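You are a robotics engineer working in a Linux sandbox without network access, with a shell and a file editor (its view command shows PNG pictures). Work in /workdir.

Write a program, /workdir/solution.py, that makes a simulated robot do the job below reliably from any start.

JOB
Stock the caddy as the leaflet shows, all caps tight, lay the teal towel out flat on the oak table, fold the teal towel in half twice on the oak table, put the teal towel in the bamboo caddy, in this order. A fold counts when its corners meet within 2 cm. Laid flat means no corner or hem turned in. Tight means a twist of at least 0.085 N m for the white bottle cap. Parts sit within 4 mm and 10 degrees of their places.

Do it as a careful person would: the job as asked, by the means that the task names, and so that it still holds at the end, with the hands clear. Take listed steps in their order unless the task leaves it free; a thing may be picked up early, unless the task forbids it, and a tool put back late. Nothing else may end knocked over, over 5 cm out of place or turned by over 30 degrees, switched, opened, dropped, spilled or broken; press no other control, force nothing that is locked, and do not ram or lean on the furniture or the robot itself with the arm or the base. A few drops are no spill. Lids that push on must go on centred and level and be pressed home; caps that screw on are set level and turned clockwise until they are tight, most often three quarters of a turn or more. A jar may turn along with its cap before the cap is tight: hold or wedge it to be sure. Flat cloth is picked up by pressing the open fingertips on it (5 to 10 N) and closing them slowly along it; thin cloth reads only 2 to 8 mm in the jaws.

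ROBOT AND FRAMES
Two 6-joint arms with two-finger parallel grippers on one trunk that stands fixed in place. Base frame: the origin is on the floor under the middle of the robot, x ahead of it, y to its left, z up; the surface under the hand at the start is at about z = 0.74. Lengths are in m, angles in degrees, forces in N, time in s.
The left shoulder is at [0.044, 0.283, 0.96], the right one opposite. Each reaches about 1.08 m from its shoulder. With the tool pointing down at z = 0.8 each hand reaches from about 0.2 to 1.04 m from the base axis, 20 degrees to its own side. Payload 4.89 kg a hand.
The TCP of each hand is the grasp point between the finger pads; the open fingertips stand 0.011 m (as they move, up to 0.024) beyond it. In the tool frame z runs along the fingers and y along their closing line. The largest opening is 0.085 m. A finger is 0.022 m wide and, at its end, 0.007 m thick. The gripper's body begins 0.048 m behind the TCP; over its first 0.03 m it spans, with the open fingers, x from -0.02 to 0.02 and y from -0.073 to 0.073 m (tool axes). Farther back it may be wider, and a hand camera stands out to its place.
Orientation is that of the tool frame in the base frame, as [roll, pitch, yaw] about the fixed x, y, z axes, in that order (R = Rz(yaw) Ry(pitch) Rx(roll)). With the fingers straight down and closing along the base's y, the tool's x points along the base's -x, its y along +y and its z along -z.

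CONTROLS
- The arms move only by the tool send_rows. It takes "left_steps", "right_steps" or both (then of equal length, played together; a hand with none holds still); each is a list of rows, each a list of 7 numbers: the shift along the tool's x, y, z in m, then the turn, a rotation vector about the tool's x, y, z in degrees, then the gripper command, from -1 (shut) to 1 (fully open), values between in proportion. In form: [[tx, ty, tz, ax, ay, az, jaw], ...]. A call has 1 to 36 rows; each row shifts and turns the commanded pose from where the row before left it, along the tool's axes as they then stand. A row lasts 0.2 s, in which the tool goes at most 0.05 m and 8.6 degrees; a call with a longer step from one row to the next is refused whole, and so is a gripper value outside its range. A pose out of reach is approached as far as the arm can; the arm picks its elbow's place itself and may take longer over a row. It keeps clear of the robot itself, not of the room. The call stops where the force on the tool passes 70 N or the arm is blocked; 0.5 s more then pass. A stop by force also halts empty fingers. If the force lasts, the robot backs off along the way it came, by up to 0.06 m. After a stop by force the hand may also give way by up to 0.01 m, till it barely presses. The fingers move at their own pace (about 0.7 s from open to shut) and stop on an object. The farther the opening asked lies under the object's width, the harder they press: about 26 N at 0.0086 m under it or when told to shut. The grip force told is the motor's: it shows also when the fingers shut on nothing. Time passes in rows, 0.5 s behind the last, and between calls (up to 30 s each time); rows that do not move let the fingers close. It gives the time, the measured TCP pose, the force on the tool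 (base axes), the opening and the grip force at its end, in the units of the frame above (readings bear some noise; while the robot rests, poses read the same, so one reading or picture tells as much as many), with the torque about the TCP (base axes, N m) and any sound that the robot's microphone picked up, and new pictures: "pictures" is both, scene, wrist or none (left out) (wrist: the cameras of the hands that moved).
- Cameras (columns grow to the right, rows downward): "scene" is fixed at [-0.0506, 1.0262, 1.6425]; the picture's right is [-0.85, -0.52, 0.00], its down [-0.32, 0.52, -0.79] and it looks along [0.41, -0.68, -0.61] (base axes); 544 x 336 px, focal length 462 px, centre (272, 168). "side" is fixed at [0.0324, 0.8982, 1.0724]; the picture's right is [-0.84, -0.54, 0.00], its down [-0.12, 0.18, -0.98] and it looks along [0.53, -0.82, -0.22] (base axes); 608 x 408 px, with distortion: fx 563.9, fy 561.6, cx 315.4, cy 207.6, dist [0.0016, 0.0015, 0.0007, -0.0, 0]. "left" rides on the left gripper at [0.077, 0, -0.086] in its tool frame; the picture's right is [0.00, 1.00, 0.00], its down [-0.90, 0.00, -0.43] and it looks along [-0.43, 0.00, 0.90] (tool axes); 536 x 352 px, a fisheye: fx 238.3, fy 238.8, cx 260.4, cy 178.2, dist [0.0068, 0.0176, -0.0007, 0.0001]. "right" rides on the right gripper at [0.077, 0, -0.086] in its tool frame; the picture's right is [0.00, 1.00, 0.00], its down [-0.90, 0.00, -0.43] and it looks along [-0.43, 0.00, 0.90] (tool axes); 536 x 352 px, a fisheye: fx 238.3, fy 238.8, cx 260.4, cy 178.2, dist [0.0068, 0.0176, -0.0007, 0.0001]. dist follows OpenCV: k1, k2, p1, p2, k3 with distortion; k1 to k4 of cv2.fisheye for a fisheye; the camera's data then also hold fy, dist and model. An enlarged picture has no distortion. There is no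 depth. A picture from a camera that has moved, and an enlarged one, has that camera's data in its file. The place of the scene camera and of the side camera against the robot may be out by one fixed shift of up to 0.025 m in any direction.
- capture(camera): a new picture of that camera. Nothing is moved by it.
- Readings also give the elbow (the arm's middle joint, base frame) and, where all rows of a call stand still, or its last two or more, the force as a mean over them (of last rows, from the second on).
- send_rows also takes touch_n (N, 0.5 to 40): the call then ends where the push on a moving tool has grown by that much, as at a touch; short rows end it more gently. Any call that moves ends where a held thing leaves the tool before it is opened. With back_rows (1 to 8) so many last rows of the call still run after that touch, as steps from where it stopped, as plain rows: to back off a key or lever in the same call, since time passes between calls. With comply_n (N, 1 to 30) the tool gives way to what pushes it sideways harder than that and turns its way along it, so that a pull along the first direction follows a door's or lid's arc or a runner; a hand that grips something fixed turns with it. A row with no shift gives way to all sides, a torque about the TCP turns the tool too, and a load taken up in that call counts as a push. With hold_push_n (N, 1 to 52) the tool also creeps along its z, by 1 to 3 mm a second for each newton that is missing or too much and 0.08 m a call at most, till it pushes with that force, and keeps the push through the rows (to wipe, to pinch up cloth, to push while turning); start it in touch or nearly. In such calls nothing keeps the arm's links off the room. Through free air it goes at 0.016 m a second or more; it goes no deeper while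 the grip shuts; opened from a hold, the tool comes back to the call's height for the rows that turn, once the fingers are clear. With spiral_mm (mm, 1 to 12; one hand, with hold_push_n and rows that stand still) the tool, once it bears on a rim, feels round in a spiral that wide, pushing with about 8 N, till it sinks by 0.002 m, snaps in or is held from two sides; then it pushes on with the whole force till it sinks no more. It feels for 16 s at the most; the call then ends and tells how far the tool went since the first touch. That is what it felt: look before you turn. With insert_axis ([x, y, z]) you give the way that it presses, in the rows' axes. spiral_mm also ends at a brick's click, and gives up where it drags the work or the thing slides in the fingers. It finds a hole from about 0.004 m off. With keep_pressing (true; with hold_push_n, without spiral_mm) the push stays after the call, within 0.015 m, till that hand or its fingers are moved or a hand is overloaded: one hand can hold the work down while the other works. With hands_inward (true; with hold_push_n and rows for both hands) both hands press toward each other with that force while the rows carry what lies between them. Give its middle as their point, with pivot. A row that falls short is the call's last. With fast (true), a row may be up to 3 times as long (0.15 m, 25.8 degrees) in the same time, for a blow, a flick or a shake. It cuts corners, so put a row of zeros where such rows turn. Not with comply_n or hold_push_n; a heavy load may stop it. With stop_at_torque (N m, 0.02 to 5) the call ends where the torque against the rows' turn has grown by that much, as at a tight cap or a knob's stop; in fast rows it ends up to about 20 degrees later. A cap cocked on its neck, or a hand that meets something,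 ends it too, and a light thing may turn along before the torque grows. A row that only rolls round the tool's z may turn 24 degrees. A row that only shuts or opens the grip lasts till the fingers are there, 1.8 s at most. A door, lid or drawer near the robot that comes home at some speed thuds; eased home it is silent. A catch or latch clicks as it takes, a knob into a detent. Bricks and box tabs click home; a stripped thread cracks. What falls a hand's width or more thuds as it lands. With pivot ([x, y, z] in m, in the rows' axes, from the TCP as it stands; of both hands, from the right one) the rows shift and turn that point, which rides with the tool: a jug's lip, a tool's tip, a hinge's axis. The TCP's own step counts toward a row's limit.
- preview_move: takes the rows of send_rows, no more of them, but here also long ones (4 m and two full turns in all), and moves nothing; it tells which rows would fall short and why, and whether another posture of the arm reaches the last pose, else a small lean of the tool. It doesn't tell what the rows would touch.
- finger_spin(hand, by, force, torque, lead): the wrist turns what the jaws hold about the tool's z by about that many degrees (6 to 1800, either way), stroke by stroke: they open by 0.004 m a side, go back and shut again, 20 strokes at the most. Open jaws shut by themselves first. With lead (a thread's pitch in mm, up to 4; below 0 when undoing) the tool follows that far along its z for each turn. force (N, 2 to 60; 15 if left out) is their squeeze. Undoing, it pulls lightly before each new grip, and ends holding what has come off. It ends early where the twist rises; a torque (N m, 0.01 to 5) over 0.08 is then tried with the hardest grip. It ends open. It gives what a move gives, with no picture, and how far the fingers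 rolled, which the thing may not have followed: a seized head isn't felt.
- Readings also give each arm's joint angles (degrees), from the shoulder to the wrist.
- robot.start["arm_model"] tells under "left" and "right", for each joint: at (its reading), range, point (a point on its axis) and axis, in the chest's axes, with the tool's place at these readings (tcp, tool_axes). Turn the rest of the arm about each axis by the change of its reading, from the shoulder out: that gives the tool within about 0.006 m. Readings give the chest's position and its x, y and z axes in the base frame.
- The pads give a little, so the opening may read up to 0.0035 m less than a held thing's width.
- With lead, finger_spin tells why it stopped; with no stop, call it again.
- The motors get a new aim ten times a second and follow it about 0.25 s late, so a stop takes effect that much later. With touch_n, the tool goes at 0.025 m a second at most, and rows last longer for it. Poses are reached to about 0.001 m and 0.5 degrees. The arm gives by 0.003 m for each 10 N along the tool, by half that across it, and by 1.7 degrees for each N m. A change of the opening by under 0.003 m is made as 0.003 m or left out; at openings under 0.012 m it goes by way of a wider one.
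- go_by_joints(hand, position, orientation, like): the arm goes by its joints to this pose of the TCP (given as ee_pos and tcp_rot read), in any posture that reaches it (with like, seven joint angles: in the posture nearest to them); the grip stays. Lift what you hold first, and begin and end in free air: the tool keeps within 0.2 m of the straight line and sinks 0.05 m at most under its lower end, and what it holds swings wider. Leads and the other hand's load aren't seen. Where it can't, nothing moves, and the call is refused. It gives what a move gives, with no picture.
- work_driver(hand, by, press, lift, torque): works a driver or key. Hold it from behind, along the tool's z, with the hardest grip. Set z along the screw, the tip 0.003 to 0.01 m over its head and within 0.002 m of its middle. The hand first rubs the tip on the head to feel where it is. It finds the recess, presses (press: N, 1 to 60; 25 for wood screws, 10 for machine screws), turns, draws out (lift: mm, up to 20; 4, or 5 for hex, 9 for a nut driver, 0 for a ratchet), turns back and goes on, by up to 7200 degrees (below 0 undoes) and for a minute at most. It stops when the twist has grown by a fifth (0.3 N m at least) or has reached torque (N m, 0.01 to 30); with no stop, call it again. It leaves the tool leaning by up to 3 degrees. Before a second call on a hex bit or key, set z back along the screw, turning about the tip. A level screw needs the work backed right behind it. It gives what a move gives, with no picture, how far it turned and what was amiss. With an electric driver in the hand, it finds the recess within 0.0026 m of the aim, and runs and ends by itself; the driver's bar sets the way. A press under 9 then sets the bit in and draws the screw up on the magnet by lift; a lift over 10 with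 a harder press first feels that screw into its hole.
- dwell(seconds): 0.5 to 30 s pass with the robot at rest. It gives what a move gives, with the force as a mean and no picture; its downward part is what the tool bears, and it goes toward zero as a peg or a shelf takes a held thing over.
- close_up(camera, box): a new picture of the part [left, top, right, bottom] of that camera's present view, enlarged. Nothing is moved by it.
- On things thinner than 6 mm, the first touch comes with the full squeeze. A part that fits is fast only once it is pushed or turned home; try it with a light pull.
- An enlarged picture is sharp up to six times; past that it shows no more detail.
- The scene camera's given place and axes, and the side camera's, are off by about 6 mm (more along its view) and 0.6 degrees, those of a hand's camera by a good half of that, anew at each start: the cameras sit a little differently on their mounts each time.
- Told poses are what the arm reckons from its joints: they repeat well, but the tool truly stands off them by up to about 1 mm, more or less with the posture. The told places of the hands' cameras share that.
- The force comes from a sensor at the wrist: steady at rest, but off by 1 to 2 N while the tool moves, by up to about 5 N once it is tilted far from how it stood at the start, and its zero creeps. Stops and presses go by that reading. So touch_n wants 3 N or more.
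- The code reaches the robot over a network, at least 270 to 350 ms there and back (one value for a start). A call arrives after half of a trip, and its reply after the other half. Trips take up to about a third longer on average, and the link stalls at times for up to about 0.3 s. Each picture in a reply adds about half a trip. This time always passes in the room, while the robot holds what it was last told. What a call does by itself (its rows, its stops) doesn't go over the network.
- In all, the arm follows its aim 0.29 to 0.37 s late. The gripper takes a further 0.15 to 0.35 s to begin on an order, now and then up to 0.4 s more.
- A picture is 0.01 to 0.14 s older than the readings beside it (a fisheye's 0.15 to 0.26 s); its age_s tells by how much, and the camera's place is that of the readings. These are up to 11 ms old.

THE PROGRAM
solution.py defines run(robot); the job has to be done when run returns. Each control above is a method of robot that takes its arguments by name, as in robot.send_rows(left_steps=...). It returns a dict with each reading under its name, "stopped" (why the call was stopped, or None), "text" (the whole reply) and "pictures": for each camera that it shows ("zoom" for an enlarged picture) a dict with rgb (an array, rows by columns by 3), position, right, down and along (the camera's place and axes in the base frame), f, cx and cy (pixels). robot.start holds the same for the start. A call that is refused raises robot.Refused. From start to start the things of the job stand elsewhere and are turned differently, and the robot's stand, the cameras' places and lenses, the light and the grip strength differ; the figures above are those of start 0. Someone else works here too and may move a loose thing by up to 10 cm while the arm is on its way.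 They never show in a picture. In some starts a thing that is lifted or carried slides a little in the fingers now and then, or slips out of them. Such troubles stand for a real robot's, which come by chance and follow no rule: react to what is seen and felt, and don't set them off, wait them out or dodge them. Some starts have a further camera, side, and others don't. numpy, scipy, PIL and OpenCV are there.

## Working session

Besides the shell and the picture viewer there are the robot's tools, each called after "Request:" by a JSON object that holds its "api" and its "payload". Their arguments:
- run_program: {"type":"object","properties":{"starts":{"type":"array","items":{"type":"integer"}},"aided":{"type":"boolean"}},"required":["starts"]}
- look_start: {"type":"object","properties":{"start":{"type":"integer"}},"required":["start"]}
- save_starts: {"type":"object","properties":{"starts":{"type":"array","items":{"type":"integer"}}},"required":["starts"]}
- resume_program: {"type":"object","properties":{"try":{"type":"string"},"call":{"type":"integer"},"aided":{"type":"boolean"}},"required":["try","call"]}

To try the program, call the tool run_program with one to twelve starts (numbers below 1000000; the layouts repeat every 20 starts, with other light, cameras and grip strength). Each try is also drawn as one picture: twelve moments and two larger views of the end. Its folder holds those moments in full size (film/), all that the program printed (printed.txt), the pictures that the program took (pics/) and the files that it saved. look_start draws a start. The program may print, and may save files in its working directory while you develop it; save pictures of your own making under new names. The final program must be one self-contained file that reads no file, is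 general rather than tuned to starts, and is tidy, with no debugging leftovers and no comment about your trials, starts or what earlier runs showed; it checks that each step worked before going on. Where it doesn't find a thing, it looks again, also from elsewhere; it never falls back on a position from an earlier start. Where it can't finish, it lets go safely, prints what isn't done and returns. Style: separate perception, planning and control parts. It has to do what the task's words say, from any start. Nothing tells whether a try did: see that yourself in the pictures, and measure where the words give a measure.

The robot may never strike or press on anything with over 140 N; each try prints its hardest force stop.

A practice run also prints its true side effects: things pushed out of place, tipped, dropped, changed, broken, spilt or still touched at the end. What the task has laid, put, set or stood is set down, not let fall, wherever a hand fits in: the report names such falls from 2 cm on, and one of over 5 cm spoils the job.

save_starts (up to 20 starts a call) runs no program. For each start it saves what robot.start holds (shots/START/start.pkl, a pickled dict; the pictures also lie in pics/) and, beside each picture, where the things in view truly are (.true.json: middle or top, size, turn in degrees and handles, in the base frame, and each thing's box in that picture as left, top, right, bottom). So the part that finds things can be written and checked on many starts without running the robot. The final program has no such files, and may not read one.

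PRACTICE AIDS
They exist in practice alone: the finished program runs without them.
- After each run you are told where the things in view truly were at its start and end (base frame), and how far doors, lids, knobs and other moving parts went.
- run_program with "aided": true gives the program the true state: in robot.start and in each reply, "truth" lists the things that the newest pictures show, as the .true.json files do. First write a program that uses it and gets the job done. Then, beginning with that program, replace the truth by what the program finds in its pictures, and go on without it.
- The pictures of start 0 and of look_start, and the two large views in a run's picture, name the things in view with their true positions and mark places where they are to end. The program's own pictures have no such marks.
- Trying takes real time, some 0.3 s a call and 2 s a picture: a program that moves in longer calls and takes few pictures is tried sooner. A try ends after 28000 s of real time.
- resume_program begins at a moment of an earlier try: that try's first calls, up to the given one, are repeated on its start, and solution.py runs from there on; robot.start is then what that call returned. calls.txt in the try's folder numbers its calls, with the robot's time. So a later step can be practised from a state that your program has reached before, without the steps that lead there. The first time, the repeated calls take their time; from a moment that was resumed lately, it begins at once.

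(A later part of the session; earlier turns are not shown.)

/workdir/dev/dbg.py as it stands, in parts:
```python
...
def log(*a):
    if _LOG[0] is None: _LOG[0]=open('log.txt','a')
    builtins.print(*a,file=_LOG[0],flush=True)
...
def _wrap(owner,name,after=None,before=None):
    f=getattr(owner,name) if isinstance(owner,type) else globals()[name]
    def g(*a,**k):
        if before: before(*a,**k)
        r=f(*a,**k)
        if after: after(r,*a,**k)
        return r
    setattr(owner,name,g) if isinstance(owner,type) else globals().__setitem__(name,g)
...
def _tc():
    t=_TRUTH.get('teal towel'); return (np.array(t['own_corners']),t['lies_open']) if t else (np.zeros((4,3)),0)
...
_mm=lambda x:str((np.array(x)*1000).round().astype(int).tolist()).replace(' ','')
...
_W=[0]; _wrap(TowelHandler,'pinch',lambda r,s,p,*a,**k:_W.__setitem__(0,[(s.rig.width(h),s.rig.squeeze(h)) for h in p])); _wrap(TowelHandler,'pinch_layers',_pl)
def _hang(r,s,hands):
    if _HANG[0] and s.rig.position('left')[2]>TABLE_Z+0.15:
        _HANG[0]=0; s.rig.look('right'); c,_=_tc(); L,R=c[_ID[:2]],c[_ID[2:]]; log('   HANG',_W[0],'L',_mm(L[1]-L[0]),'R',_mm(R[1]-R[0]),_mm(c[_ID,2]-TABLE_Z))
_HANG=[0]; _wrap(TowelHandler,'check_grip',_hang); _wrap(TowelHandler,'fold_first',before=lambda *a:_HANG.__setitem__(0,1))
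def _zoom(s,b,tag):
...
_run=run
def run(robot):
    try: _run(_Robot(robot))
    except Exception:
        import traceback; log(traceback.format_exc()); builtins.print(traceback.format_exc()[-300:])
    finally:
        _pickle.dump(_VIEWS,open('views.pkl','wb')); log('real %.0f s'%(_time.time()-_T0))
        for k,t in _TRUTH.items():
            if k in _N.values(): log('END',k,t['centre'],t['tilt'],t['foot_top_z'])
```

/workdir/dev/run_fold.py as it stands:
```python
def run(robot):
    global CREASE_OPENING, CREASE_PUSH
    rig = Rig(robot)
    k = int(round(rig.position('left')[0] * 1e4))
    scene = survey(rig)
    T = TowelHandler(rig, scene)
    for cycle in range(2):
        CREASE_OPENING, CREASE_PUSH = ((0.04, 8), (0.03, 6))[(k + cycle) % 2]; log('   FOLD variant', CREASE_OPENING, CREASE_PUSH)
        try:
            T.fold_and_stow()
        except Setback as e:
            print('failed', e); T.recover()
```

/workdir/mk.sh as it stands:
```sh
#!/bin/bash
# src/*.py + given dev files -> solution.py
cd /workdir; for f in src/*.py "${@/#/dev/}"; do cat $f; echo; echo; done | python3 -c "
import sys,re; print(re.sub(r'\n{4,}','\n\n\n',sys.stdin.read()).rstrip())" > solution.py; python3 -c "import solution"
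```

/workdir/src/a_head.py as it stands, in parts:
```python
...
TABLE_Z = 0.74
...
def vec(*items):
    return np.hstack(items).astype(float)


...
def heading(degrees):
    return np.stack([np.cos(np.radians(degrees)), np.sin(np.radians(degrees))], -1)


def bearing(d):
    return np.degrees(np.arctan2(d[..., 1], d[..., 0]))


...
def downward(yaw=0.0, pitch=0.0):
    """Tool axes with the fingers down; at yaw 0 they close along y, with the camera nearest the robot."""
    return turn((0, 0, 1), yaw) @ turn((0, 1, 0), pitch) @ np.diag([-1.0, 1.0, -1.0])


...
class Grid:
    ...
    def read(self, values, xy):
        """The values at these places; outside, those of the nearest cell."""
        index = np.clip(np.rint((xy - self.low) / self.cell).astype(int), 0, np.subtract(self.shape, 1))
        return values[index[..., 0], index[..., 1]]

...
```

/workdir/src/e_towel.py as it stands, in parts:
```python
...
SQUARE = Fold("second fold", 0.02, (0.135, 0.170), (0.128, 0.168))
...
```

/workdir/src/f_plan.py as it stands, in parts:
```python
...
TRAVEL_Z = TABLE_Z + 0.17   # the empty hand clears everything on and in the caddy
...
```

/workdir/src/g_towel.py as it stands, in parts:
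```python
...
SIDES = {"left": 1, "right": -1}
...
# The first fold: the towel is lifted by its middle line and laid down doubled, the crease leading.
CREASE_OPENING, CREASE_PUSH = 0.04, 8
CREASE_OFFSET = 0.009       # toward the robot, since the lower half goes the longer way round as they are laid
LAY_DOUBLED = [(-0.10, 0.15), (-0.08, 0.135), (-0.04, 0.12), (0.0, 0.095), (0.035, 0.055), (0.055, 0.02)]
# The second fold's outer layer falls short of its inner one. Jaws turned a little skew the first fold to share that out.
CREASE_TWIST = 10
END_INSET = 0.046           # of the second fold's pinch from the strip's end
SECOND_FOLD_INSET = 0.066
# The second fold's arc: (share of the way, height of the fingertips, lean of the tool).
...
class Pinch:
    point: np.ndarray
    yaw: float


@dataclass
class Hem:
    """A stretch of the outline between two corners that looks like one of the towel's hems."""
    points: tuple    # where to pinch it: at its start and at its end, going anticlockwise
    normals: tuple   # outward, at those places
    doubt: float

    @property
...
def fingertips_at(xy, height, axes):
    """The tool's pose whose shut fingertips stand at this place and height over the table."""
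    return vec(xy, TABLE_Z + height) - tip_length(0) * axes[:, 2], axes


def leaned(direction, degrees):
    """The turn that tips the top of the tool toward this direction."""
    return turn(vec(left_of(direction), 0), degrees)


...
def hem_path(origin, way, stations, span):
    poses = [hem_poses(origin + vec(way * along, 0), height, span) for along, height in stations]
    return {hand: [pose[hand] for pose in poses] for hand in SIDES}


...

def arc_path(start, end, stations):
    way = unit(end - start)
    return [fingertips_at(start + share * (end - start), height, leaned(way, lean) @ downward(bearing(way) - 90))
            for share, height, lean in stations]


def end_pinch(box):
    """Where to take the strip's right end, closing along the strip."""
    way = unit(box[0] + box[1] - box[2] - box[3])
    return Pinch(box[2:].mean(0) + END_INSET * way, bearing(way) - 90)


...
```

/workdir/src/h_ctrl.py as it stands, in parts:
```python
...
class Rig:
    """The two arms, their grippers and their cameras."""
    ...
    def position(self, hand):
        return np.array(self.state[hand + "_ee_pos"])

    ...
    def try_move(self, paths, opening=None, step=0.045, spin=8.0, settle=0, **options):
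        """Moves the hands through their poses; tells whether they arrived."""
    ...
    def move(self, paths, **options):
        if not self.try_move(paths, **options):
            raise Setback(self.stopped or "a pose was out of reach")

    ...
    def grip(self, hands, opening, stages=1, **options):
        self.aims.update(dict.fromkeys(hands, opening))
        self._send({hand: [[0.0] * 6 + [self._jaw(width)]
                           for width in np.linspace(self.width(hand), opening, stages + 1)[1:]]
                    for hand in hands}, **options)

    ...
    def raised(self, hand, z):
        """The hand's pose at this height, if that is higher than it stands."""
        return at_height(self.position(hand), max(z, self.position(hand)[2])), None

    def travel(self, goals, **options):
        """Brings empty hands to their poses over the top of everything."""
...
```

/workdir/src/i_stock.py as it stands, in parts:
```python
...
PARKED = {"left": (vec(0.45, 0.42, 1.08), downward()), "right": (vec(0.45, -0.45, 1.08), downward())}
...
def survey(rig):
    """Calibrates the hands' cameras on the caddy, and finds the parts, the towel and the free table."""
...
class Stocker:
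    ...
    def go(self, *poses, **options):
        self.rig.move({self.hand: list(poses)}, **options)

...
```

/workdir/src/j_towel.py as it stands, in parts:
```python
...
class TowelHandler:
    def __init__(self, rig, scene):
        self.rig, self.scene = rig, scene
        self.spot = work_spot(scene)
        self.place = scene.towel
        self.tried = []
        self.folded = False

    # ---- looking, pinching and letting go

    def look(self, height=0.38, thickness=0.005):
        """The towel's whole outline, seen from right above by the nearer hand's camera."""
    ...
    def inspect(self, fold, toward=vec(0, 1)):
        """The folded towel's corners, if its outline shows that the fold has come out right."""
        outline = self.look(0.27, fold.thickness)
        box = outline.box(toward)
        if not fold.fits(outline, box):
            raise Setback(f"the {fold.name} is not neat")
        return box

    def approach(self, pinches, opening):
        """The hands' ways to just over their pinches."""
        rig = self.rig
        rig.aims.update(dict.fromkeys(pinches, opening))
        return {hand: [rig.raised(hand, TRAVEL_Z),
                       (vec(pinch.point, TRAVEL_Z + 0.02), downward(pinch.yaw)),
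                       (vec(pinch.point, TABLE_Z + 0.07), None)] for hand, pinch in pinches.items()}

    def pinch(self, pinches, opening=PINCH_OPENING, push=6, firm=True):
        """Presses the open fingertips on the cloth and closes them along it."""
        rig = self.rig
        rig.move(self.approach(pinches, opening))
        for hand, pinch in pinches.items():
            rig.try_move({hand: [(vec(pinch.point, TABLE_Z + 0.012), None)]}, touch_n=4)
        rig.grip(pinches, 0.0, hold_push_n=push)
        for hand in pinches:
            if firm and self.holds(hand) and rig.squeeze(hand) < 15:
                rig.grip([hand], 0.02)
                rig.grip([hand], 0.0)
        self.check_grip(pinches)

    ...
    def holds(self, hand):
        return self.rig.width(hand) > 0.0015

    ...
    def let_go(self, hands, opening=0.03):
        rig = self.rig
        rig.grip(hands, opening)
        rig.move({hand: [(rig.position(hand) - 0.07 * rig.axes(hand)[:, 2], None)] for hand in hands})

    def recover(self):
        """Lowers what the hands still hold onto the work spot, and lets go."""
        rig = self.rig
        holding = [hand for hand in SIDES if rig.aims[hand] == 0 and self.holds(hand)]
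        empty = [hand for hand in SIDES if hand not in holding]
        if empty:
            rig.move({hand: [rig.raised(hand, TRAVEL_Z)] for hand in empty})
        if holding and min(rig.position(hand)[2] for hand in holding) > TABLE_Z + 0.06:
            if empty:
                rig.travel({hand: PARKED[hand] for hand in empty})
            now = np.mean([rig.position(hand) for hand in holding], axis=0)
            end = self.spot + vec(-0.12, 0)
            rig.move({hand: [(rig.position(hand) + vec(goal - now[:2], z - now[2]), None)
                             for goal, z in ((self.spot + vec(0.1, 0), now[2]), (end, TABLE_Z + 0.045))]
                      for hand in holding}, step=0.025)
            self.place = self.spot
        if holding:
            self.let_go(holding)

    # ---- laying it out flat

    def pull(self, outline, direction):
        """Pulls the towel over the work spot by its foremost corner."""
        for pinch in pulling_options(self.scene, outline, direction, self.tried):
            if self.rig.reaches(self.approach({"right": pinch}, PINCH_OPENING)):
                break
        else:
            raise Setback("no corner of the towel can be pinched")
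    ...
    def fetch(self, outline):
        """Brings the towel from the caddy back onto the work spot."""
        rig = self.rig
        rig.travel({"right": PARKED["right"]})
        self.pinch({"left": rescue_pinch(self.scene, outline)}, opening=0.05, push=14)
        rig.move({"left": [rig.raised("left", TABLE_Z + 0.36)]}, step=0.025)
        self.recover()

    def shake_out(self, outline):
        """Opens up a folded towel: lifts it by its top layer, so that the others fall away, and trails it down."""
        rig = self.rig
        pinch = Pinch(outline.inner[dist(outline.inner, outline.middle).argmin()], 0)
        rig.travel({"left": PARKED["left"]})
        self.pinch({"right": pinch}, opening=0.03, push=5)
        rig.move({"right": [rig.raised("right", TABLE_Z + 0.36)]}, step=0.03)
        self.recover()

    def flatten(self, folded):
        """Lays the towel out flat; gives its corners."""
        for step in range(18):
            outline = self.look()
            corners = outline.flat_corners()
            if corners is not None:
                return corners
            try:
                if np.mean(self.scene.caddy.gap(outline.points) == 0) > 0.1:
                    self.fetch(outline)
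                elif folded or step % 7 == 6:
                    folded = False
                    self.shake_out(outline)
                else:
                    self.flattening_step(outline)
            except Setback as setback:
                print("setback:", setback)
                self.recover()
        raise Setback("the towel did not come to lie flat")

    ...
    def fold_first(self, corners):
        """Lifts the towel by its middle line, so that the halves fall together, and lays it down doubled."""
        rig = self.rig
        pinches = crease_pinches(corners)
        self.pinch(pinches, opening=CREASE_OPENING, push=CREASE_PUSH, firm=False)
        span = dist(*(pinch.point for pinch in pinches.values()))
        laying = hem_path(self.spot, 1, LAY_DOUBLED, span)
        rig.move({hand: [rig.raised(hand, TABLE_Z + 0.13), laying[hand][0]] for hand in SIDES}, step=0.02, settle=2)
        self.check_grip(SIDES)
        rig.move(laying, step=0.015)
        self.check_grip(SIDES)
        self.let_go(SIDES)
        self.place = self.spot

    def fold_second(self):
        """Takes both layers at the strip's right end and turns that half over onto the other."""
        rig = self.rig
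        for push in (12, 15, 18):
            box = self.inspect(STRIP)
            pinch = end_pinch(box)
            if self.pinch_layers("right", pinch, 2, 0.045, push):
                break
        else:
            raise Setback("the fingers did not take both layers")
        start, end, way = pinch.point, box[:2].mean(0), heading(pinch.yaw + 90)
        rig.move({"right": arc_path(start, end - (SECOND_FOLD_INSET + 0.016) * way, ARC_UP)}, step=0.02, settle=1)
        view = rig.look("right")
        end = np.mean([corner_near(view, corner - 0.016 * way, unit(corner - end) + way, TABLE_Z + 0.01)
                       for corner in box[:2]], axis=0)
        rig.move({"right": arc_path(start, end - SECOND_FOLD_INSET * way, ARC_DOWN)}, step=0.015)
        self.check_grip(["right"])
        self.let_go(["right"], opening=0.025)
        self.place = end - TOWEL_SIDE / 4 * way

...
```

View /workdir/v/m.png

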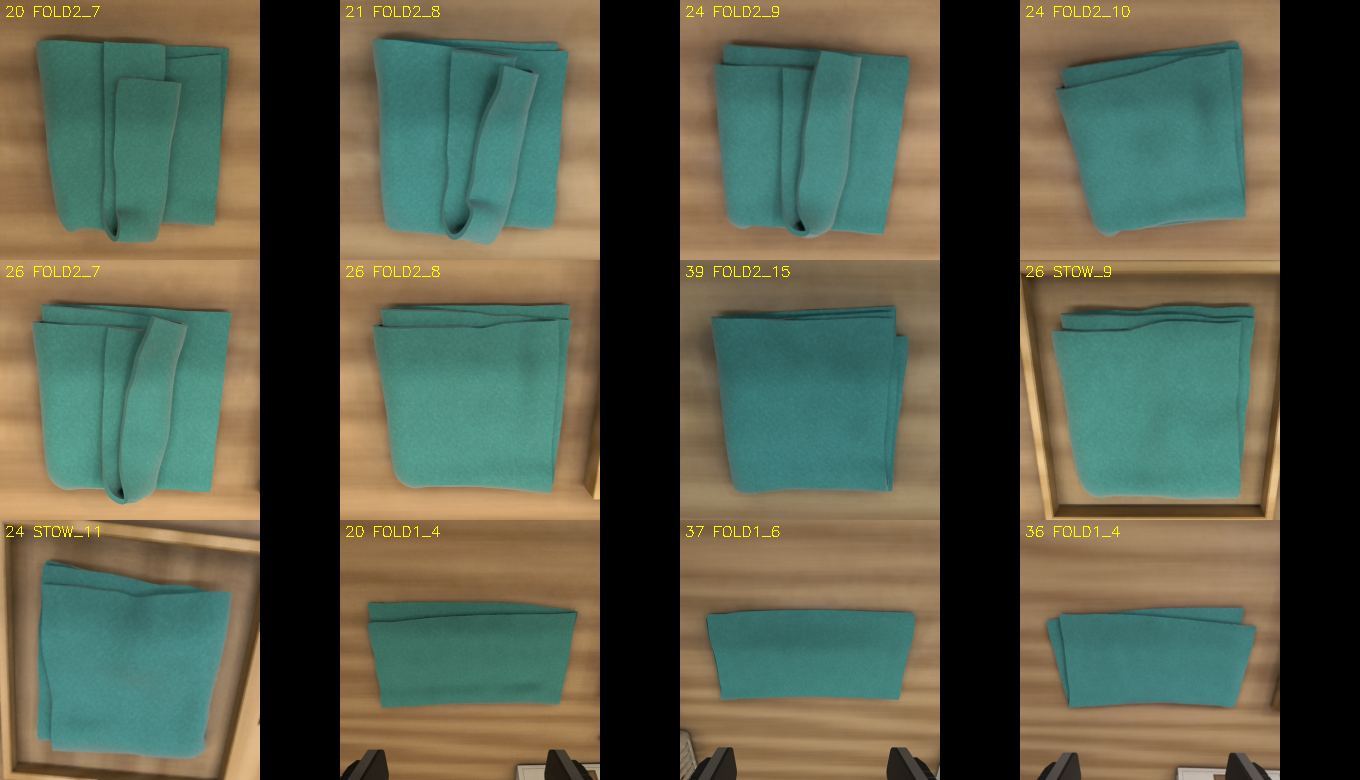

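```bash
cd /workdir && python3 - <<'P'
import re
def sub(f,a,b,n=1):
    s=open(f).read(); assert s.count(a)>=1,(f,a); open(f,'w').write(s.replace(a,b) if n==0 else s.replace(a,b,n))
g='src/g_towel.py'; j='src/j_towel.py'
sub(g,'''    yaw: float


@dataclass
class Hem''','''    yaw: float
    lean: float = 0.0   # along the closing line

    @property
    def axes(self):
        return leaned(heading(self.yaw + 90), self.lean) @ downward(self.yaw)


@dataclass
class Hem''')
sub(g,'CREASE_OPENING, CREASE_PUSH = 0.04, 8','CREASE_OPENING, CREASE_PUSH = 0.042, 8\nCREASE_LEAN = 35\nEND_OPENING, END_PUSH, END_LEAN = 0.04, 10, 0')
sub(g,'CREASE_OFFSET = 0.009','CREASE_OFFSET = 0.0')
sub(g,'CREASE_TWIST = 10','CREASE_TWIST = 7')
sub(g,'END_INSET = 0.046','END_INSET = 0.035')
sub(g,'SECOND_FOLD_INSET = 0.066','SECOND_FOLD_INSET = 0.055')
sub(g,'[(-0.10, 0.15), (-0.08, 0.135), (-0.04, 0.12), (0.0, 0.095), (0.035, 0.055), (0.055, 0.02)]','[(-0.11, 0.15, 0), (-0.09, 0.135, 0), (-0.05, 0.12, 0.2), (-0.01, 0.095, 0.5), (0.025, 0.055, 0.9), (0.045, 0.022, 1)]')
sub(g,'''def arc_path(''','''def doubled_path(spot, span):
    return {hand: [fingertips_at(spot + vec(along, side * span / 2), height,
                                 leaned(vec(1, 0), lean * CREASE_LEAN) @ downward(-90 * side))
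                   for along, height, lean in LAY_DOUBLED] for hand, side in SIDES.items()}


def arc_path(''')
sub(g,'END_INSET * way, bearing(way) - 90)','END_INSET * way, bearing(way) - 90, END_LEAN)')
sub(j,'laying = hem_path(self.spot, 1, LAY_DOUBLED, span)','laying = doubled_path(self.spot, span)')
sub(j,', firm=False)',')'); sub(j,', firm=True)',')'); sub(j,'if firm and self','if self')
sub(j,'''(vec(pinch.point, TRAVEL_Z + 0.02), downward(pinch.yaw)),
                       (vec(pinch.point, TABLE_Z + 0.07), None)]''','''(vec(pinch.point, TRAVEL_Z + 0.02), pinch.axes),
                       fingertips_at(pinch.point, 0.046, pinch.axes)]''')
sub(j,'[(vec(pinch.point, TABLE_Z + 0.012), None)]','[fingertips_at(pinch.point, -0.012, pinch.axes)]')
sub(j,'''for push in (12, 15, 18):''','''for push in (END_PUSH, END_PUSH + 3, END_PUSH + 6):''')
sub(j,'pinch, 2, 0.045, push','pinch, 2, END_OPENING, push')
s=open(j).read()
a=s.index('    def recover(self):'); b=s.index('    # ---- laying it out flat')
s=s[:a]+'''    def trail_down(self, hands):
        """Lays what hangs from the hands over the work spot, and lets go."""
        rig = self.rig
        now = np.mean([rig.position(hand) for hand in hands], axis=0)
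        middle = self.spot + vec(0, 0.1 * (hands == ["left"]))
        goals = (vec(middle + vec(0.07, 0), min(now[2], TABLE_Z + 0.33)), vec(middle - vec(0.12, 0), TABLE_Z + 0.045))
        rig.try_move({hand: [(rig.position(hand) + goal - now, None) for goal in goals] for hand in hands}, step=0.025)
        self.place = middle
        self.let_go(hands)

    def recover(self):
        """Frees the hands; what they still hold aloft is laid down first."""
        rig = self.rig
        holding = [hand for hand in SIDES if rig.aims[hand] == 0 and self.holds(hand)]
        empty = [hand for hand in SIDES if hand not in holding]
        if empty:
            rig.grip(empty, 0.04)
            rig.move({hand: [rig.raised(hand, TRAVEL_Z)] for hand in empty})
        if holding and min(rig.position(hand)[2] for hand in holding) > TABLE_Z + 0.08:
            if empty:
                rig.travel({hand: PARKED[hand] for hand in empty})
            self.trail_down(holding)
        elif holding:
            self.let_go(holding)

'''+s[b:]
s=s.replace('''TABLE_Z + 0.36)]}, step=0.025)
        self.recover()''','''TABLE_Z + 0.32)]}, step=0.025)
        self.trail_down(["left"])''').replace('''TABLE_Z + 0.36)]}, step=0.03)
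        self.recover()''','''TABLE_Z + 0.36)]}, step=0.03)
        self.trail_down(["right"])''').replace('opening=0.03, push=5','push=5').replace('''                    folded = False
                    self.shake_out(outline)
''','''                    self.shake_out(outline)
                    folded = False
''')
open(j,'w').write(s)

s=open('dev/dbg.py').read()
s=s.replace("_HANG=[0];","""def _pinched(r,s,p,*a,**k):
    if _HANG[0] and len(p)==2:
        o=[]
        for h,ids in(('left',_ID[:2]),('right',_ID[2:])):
            v=s.rig.look(h); c,_=_tc(); o.append(_mm(c[ids,0]-s.rig.position(h)[0]))
        log('   PINCHED',*o,_W[0],'regrip',_RG[0]); _RG[0]=0
_wrap(TowelHandler,'pinch',_pinched); _RG=[0]; _wrap(Rig,'grip',lambda r,s,h,o,**k:_RG.__setitem__(0,_RG[0]+(o==0.02)*(_HANG[0])))
_HANG=[0];""").replace("log('   HANG',_W[0],'L',_mm(L[1]-L[0]),'R',_mm(R[1]-R[0]),_mm(c[_ID,2]-TABLE_Z))","log('   HANG',_mm(c[_ID,2]-TABLE_Z))")
open('dev/dbg.py','w').write(s)
open('dev/run_fold.py','w').write('''def run(robot):
    global CREASE_LEAN, END_OPENING, END_PUSH, END_LEAN, END_INSET, CREASE_OFFSET
    rig = Rig(robot)
    k = int(round(rig.position('left')[0] * 1e4))
    scene = survey(rig)
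    T = TowelHandler(rig, scene)
    for cycle in range(3):
        CREASE_LEAN = (35, 0, 35)[(k + cycle) % 3]
        END_INSET, END_OPENING, END_PUSH, END_LEAN = ((0.035, 0.04, 10, 0), (0.025, 0.054, 8, -6))[(k + cycle) % 2]
        log('   FOLD variant', CREASE_LEAN, END_INSET)
        try:
            c = T.flatten(T.folded); T.folded = True
            T.fold_first(c); T.fold_second(); T.inspect(SQUARE)
        except Setback as e:
            log('PRINT failed', e); T.recover()
        if rig.state['t'] > 420: break
''')
P
./mk.sh run_fold.py dbg.py
```

```text
(no output)
```

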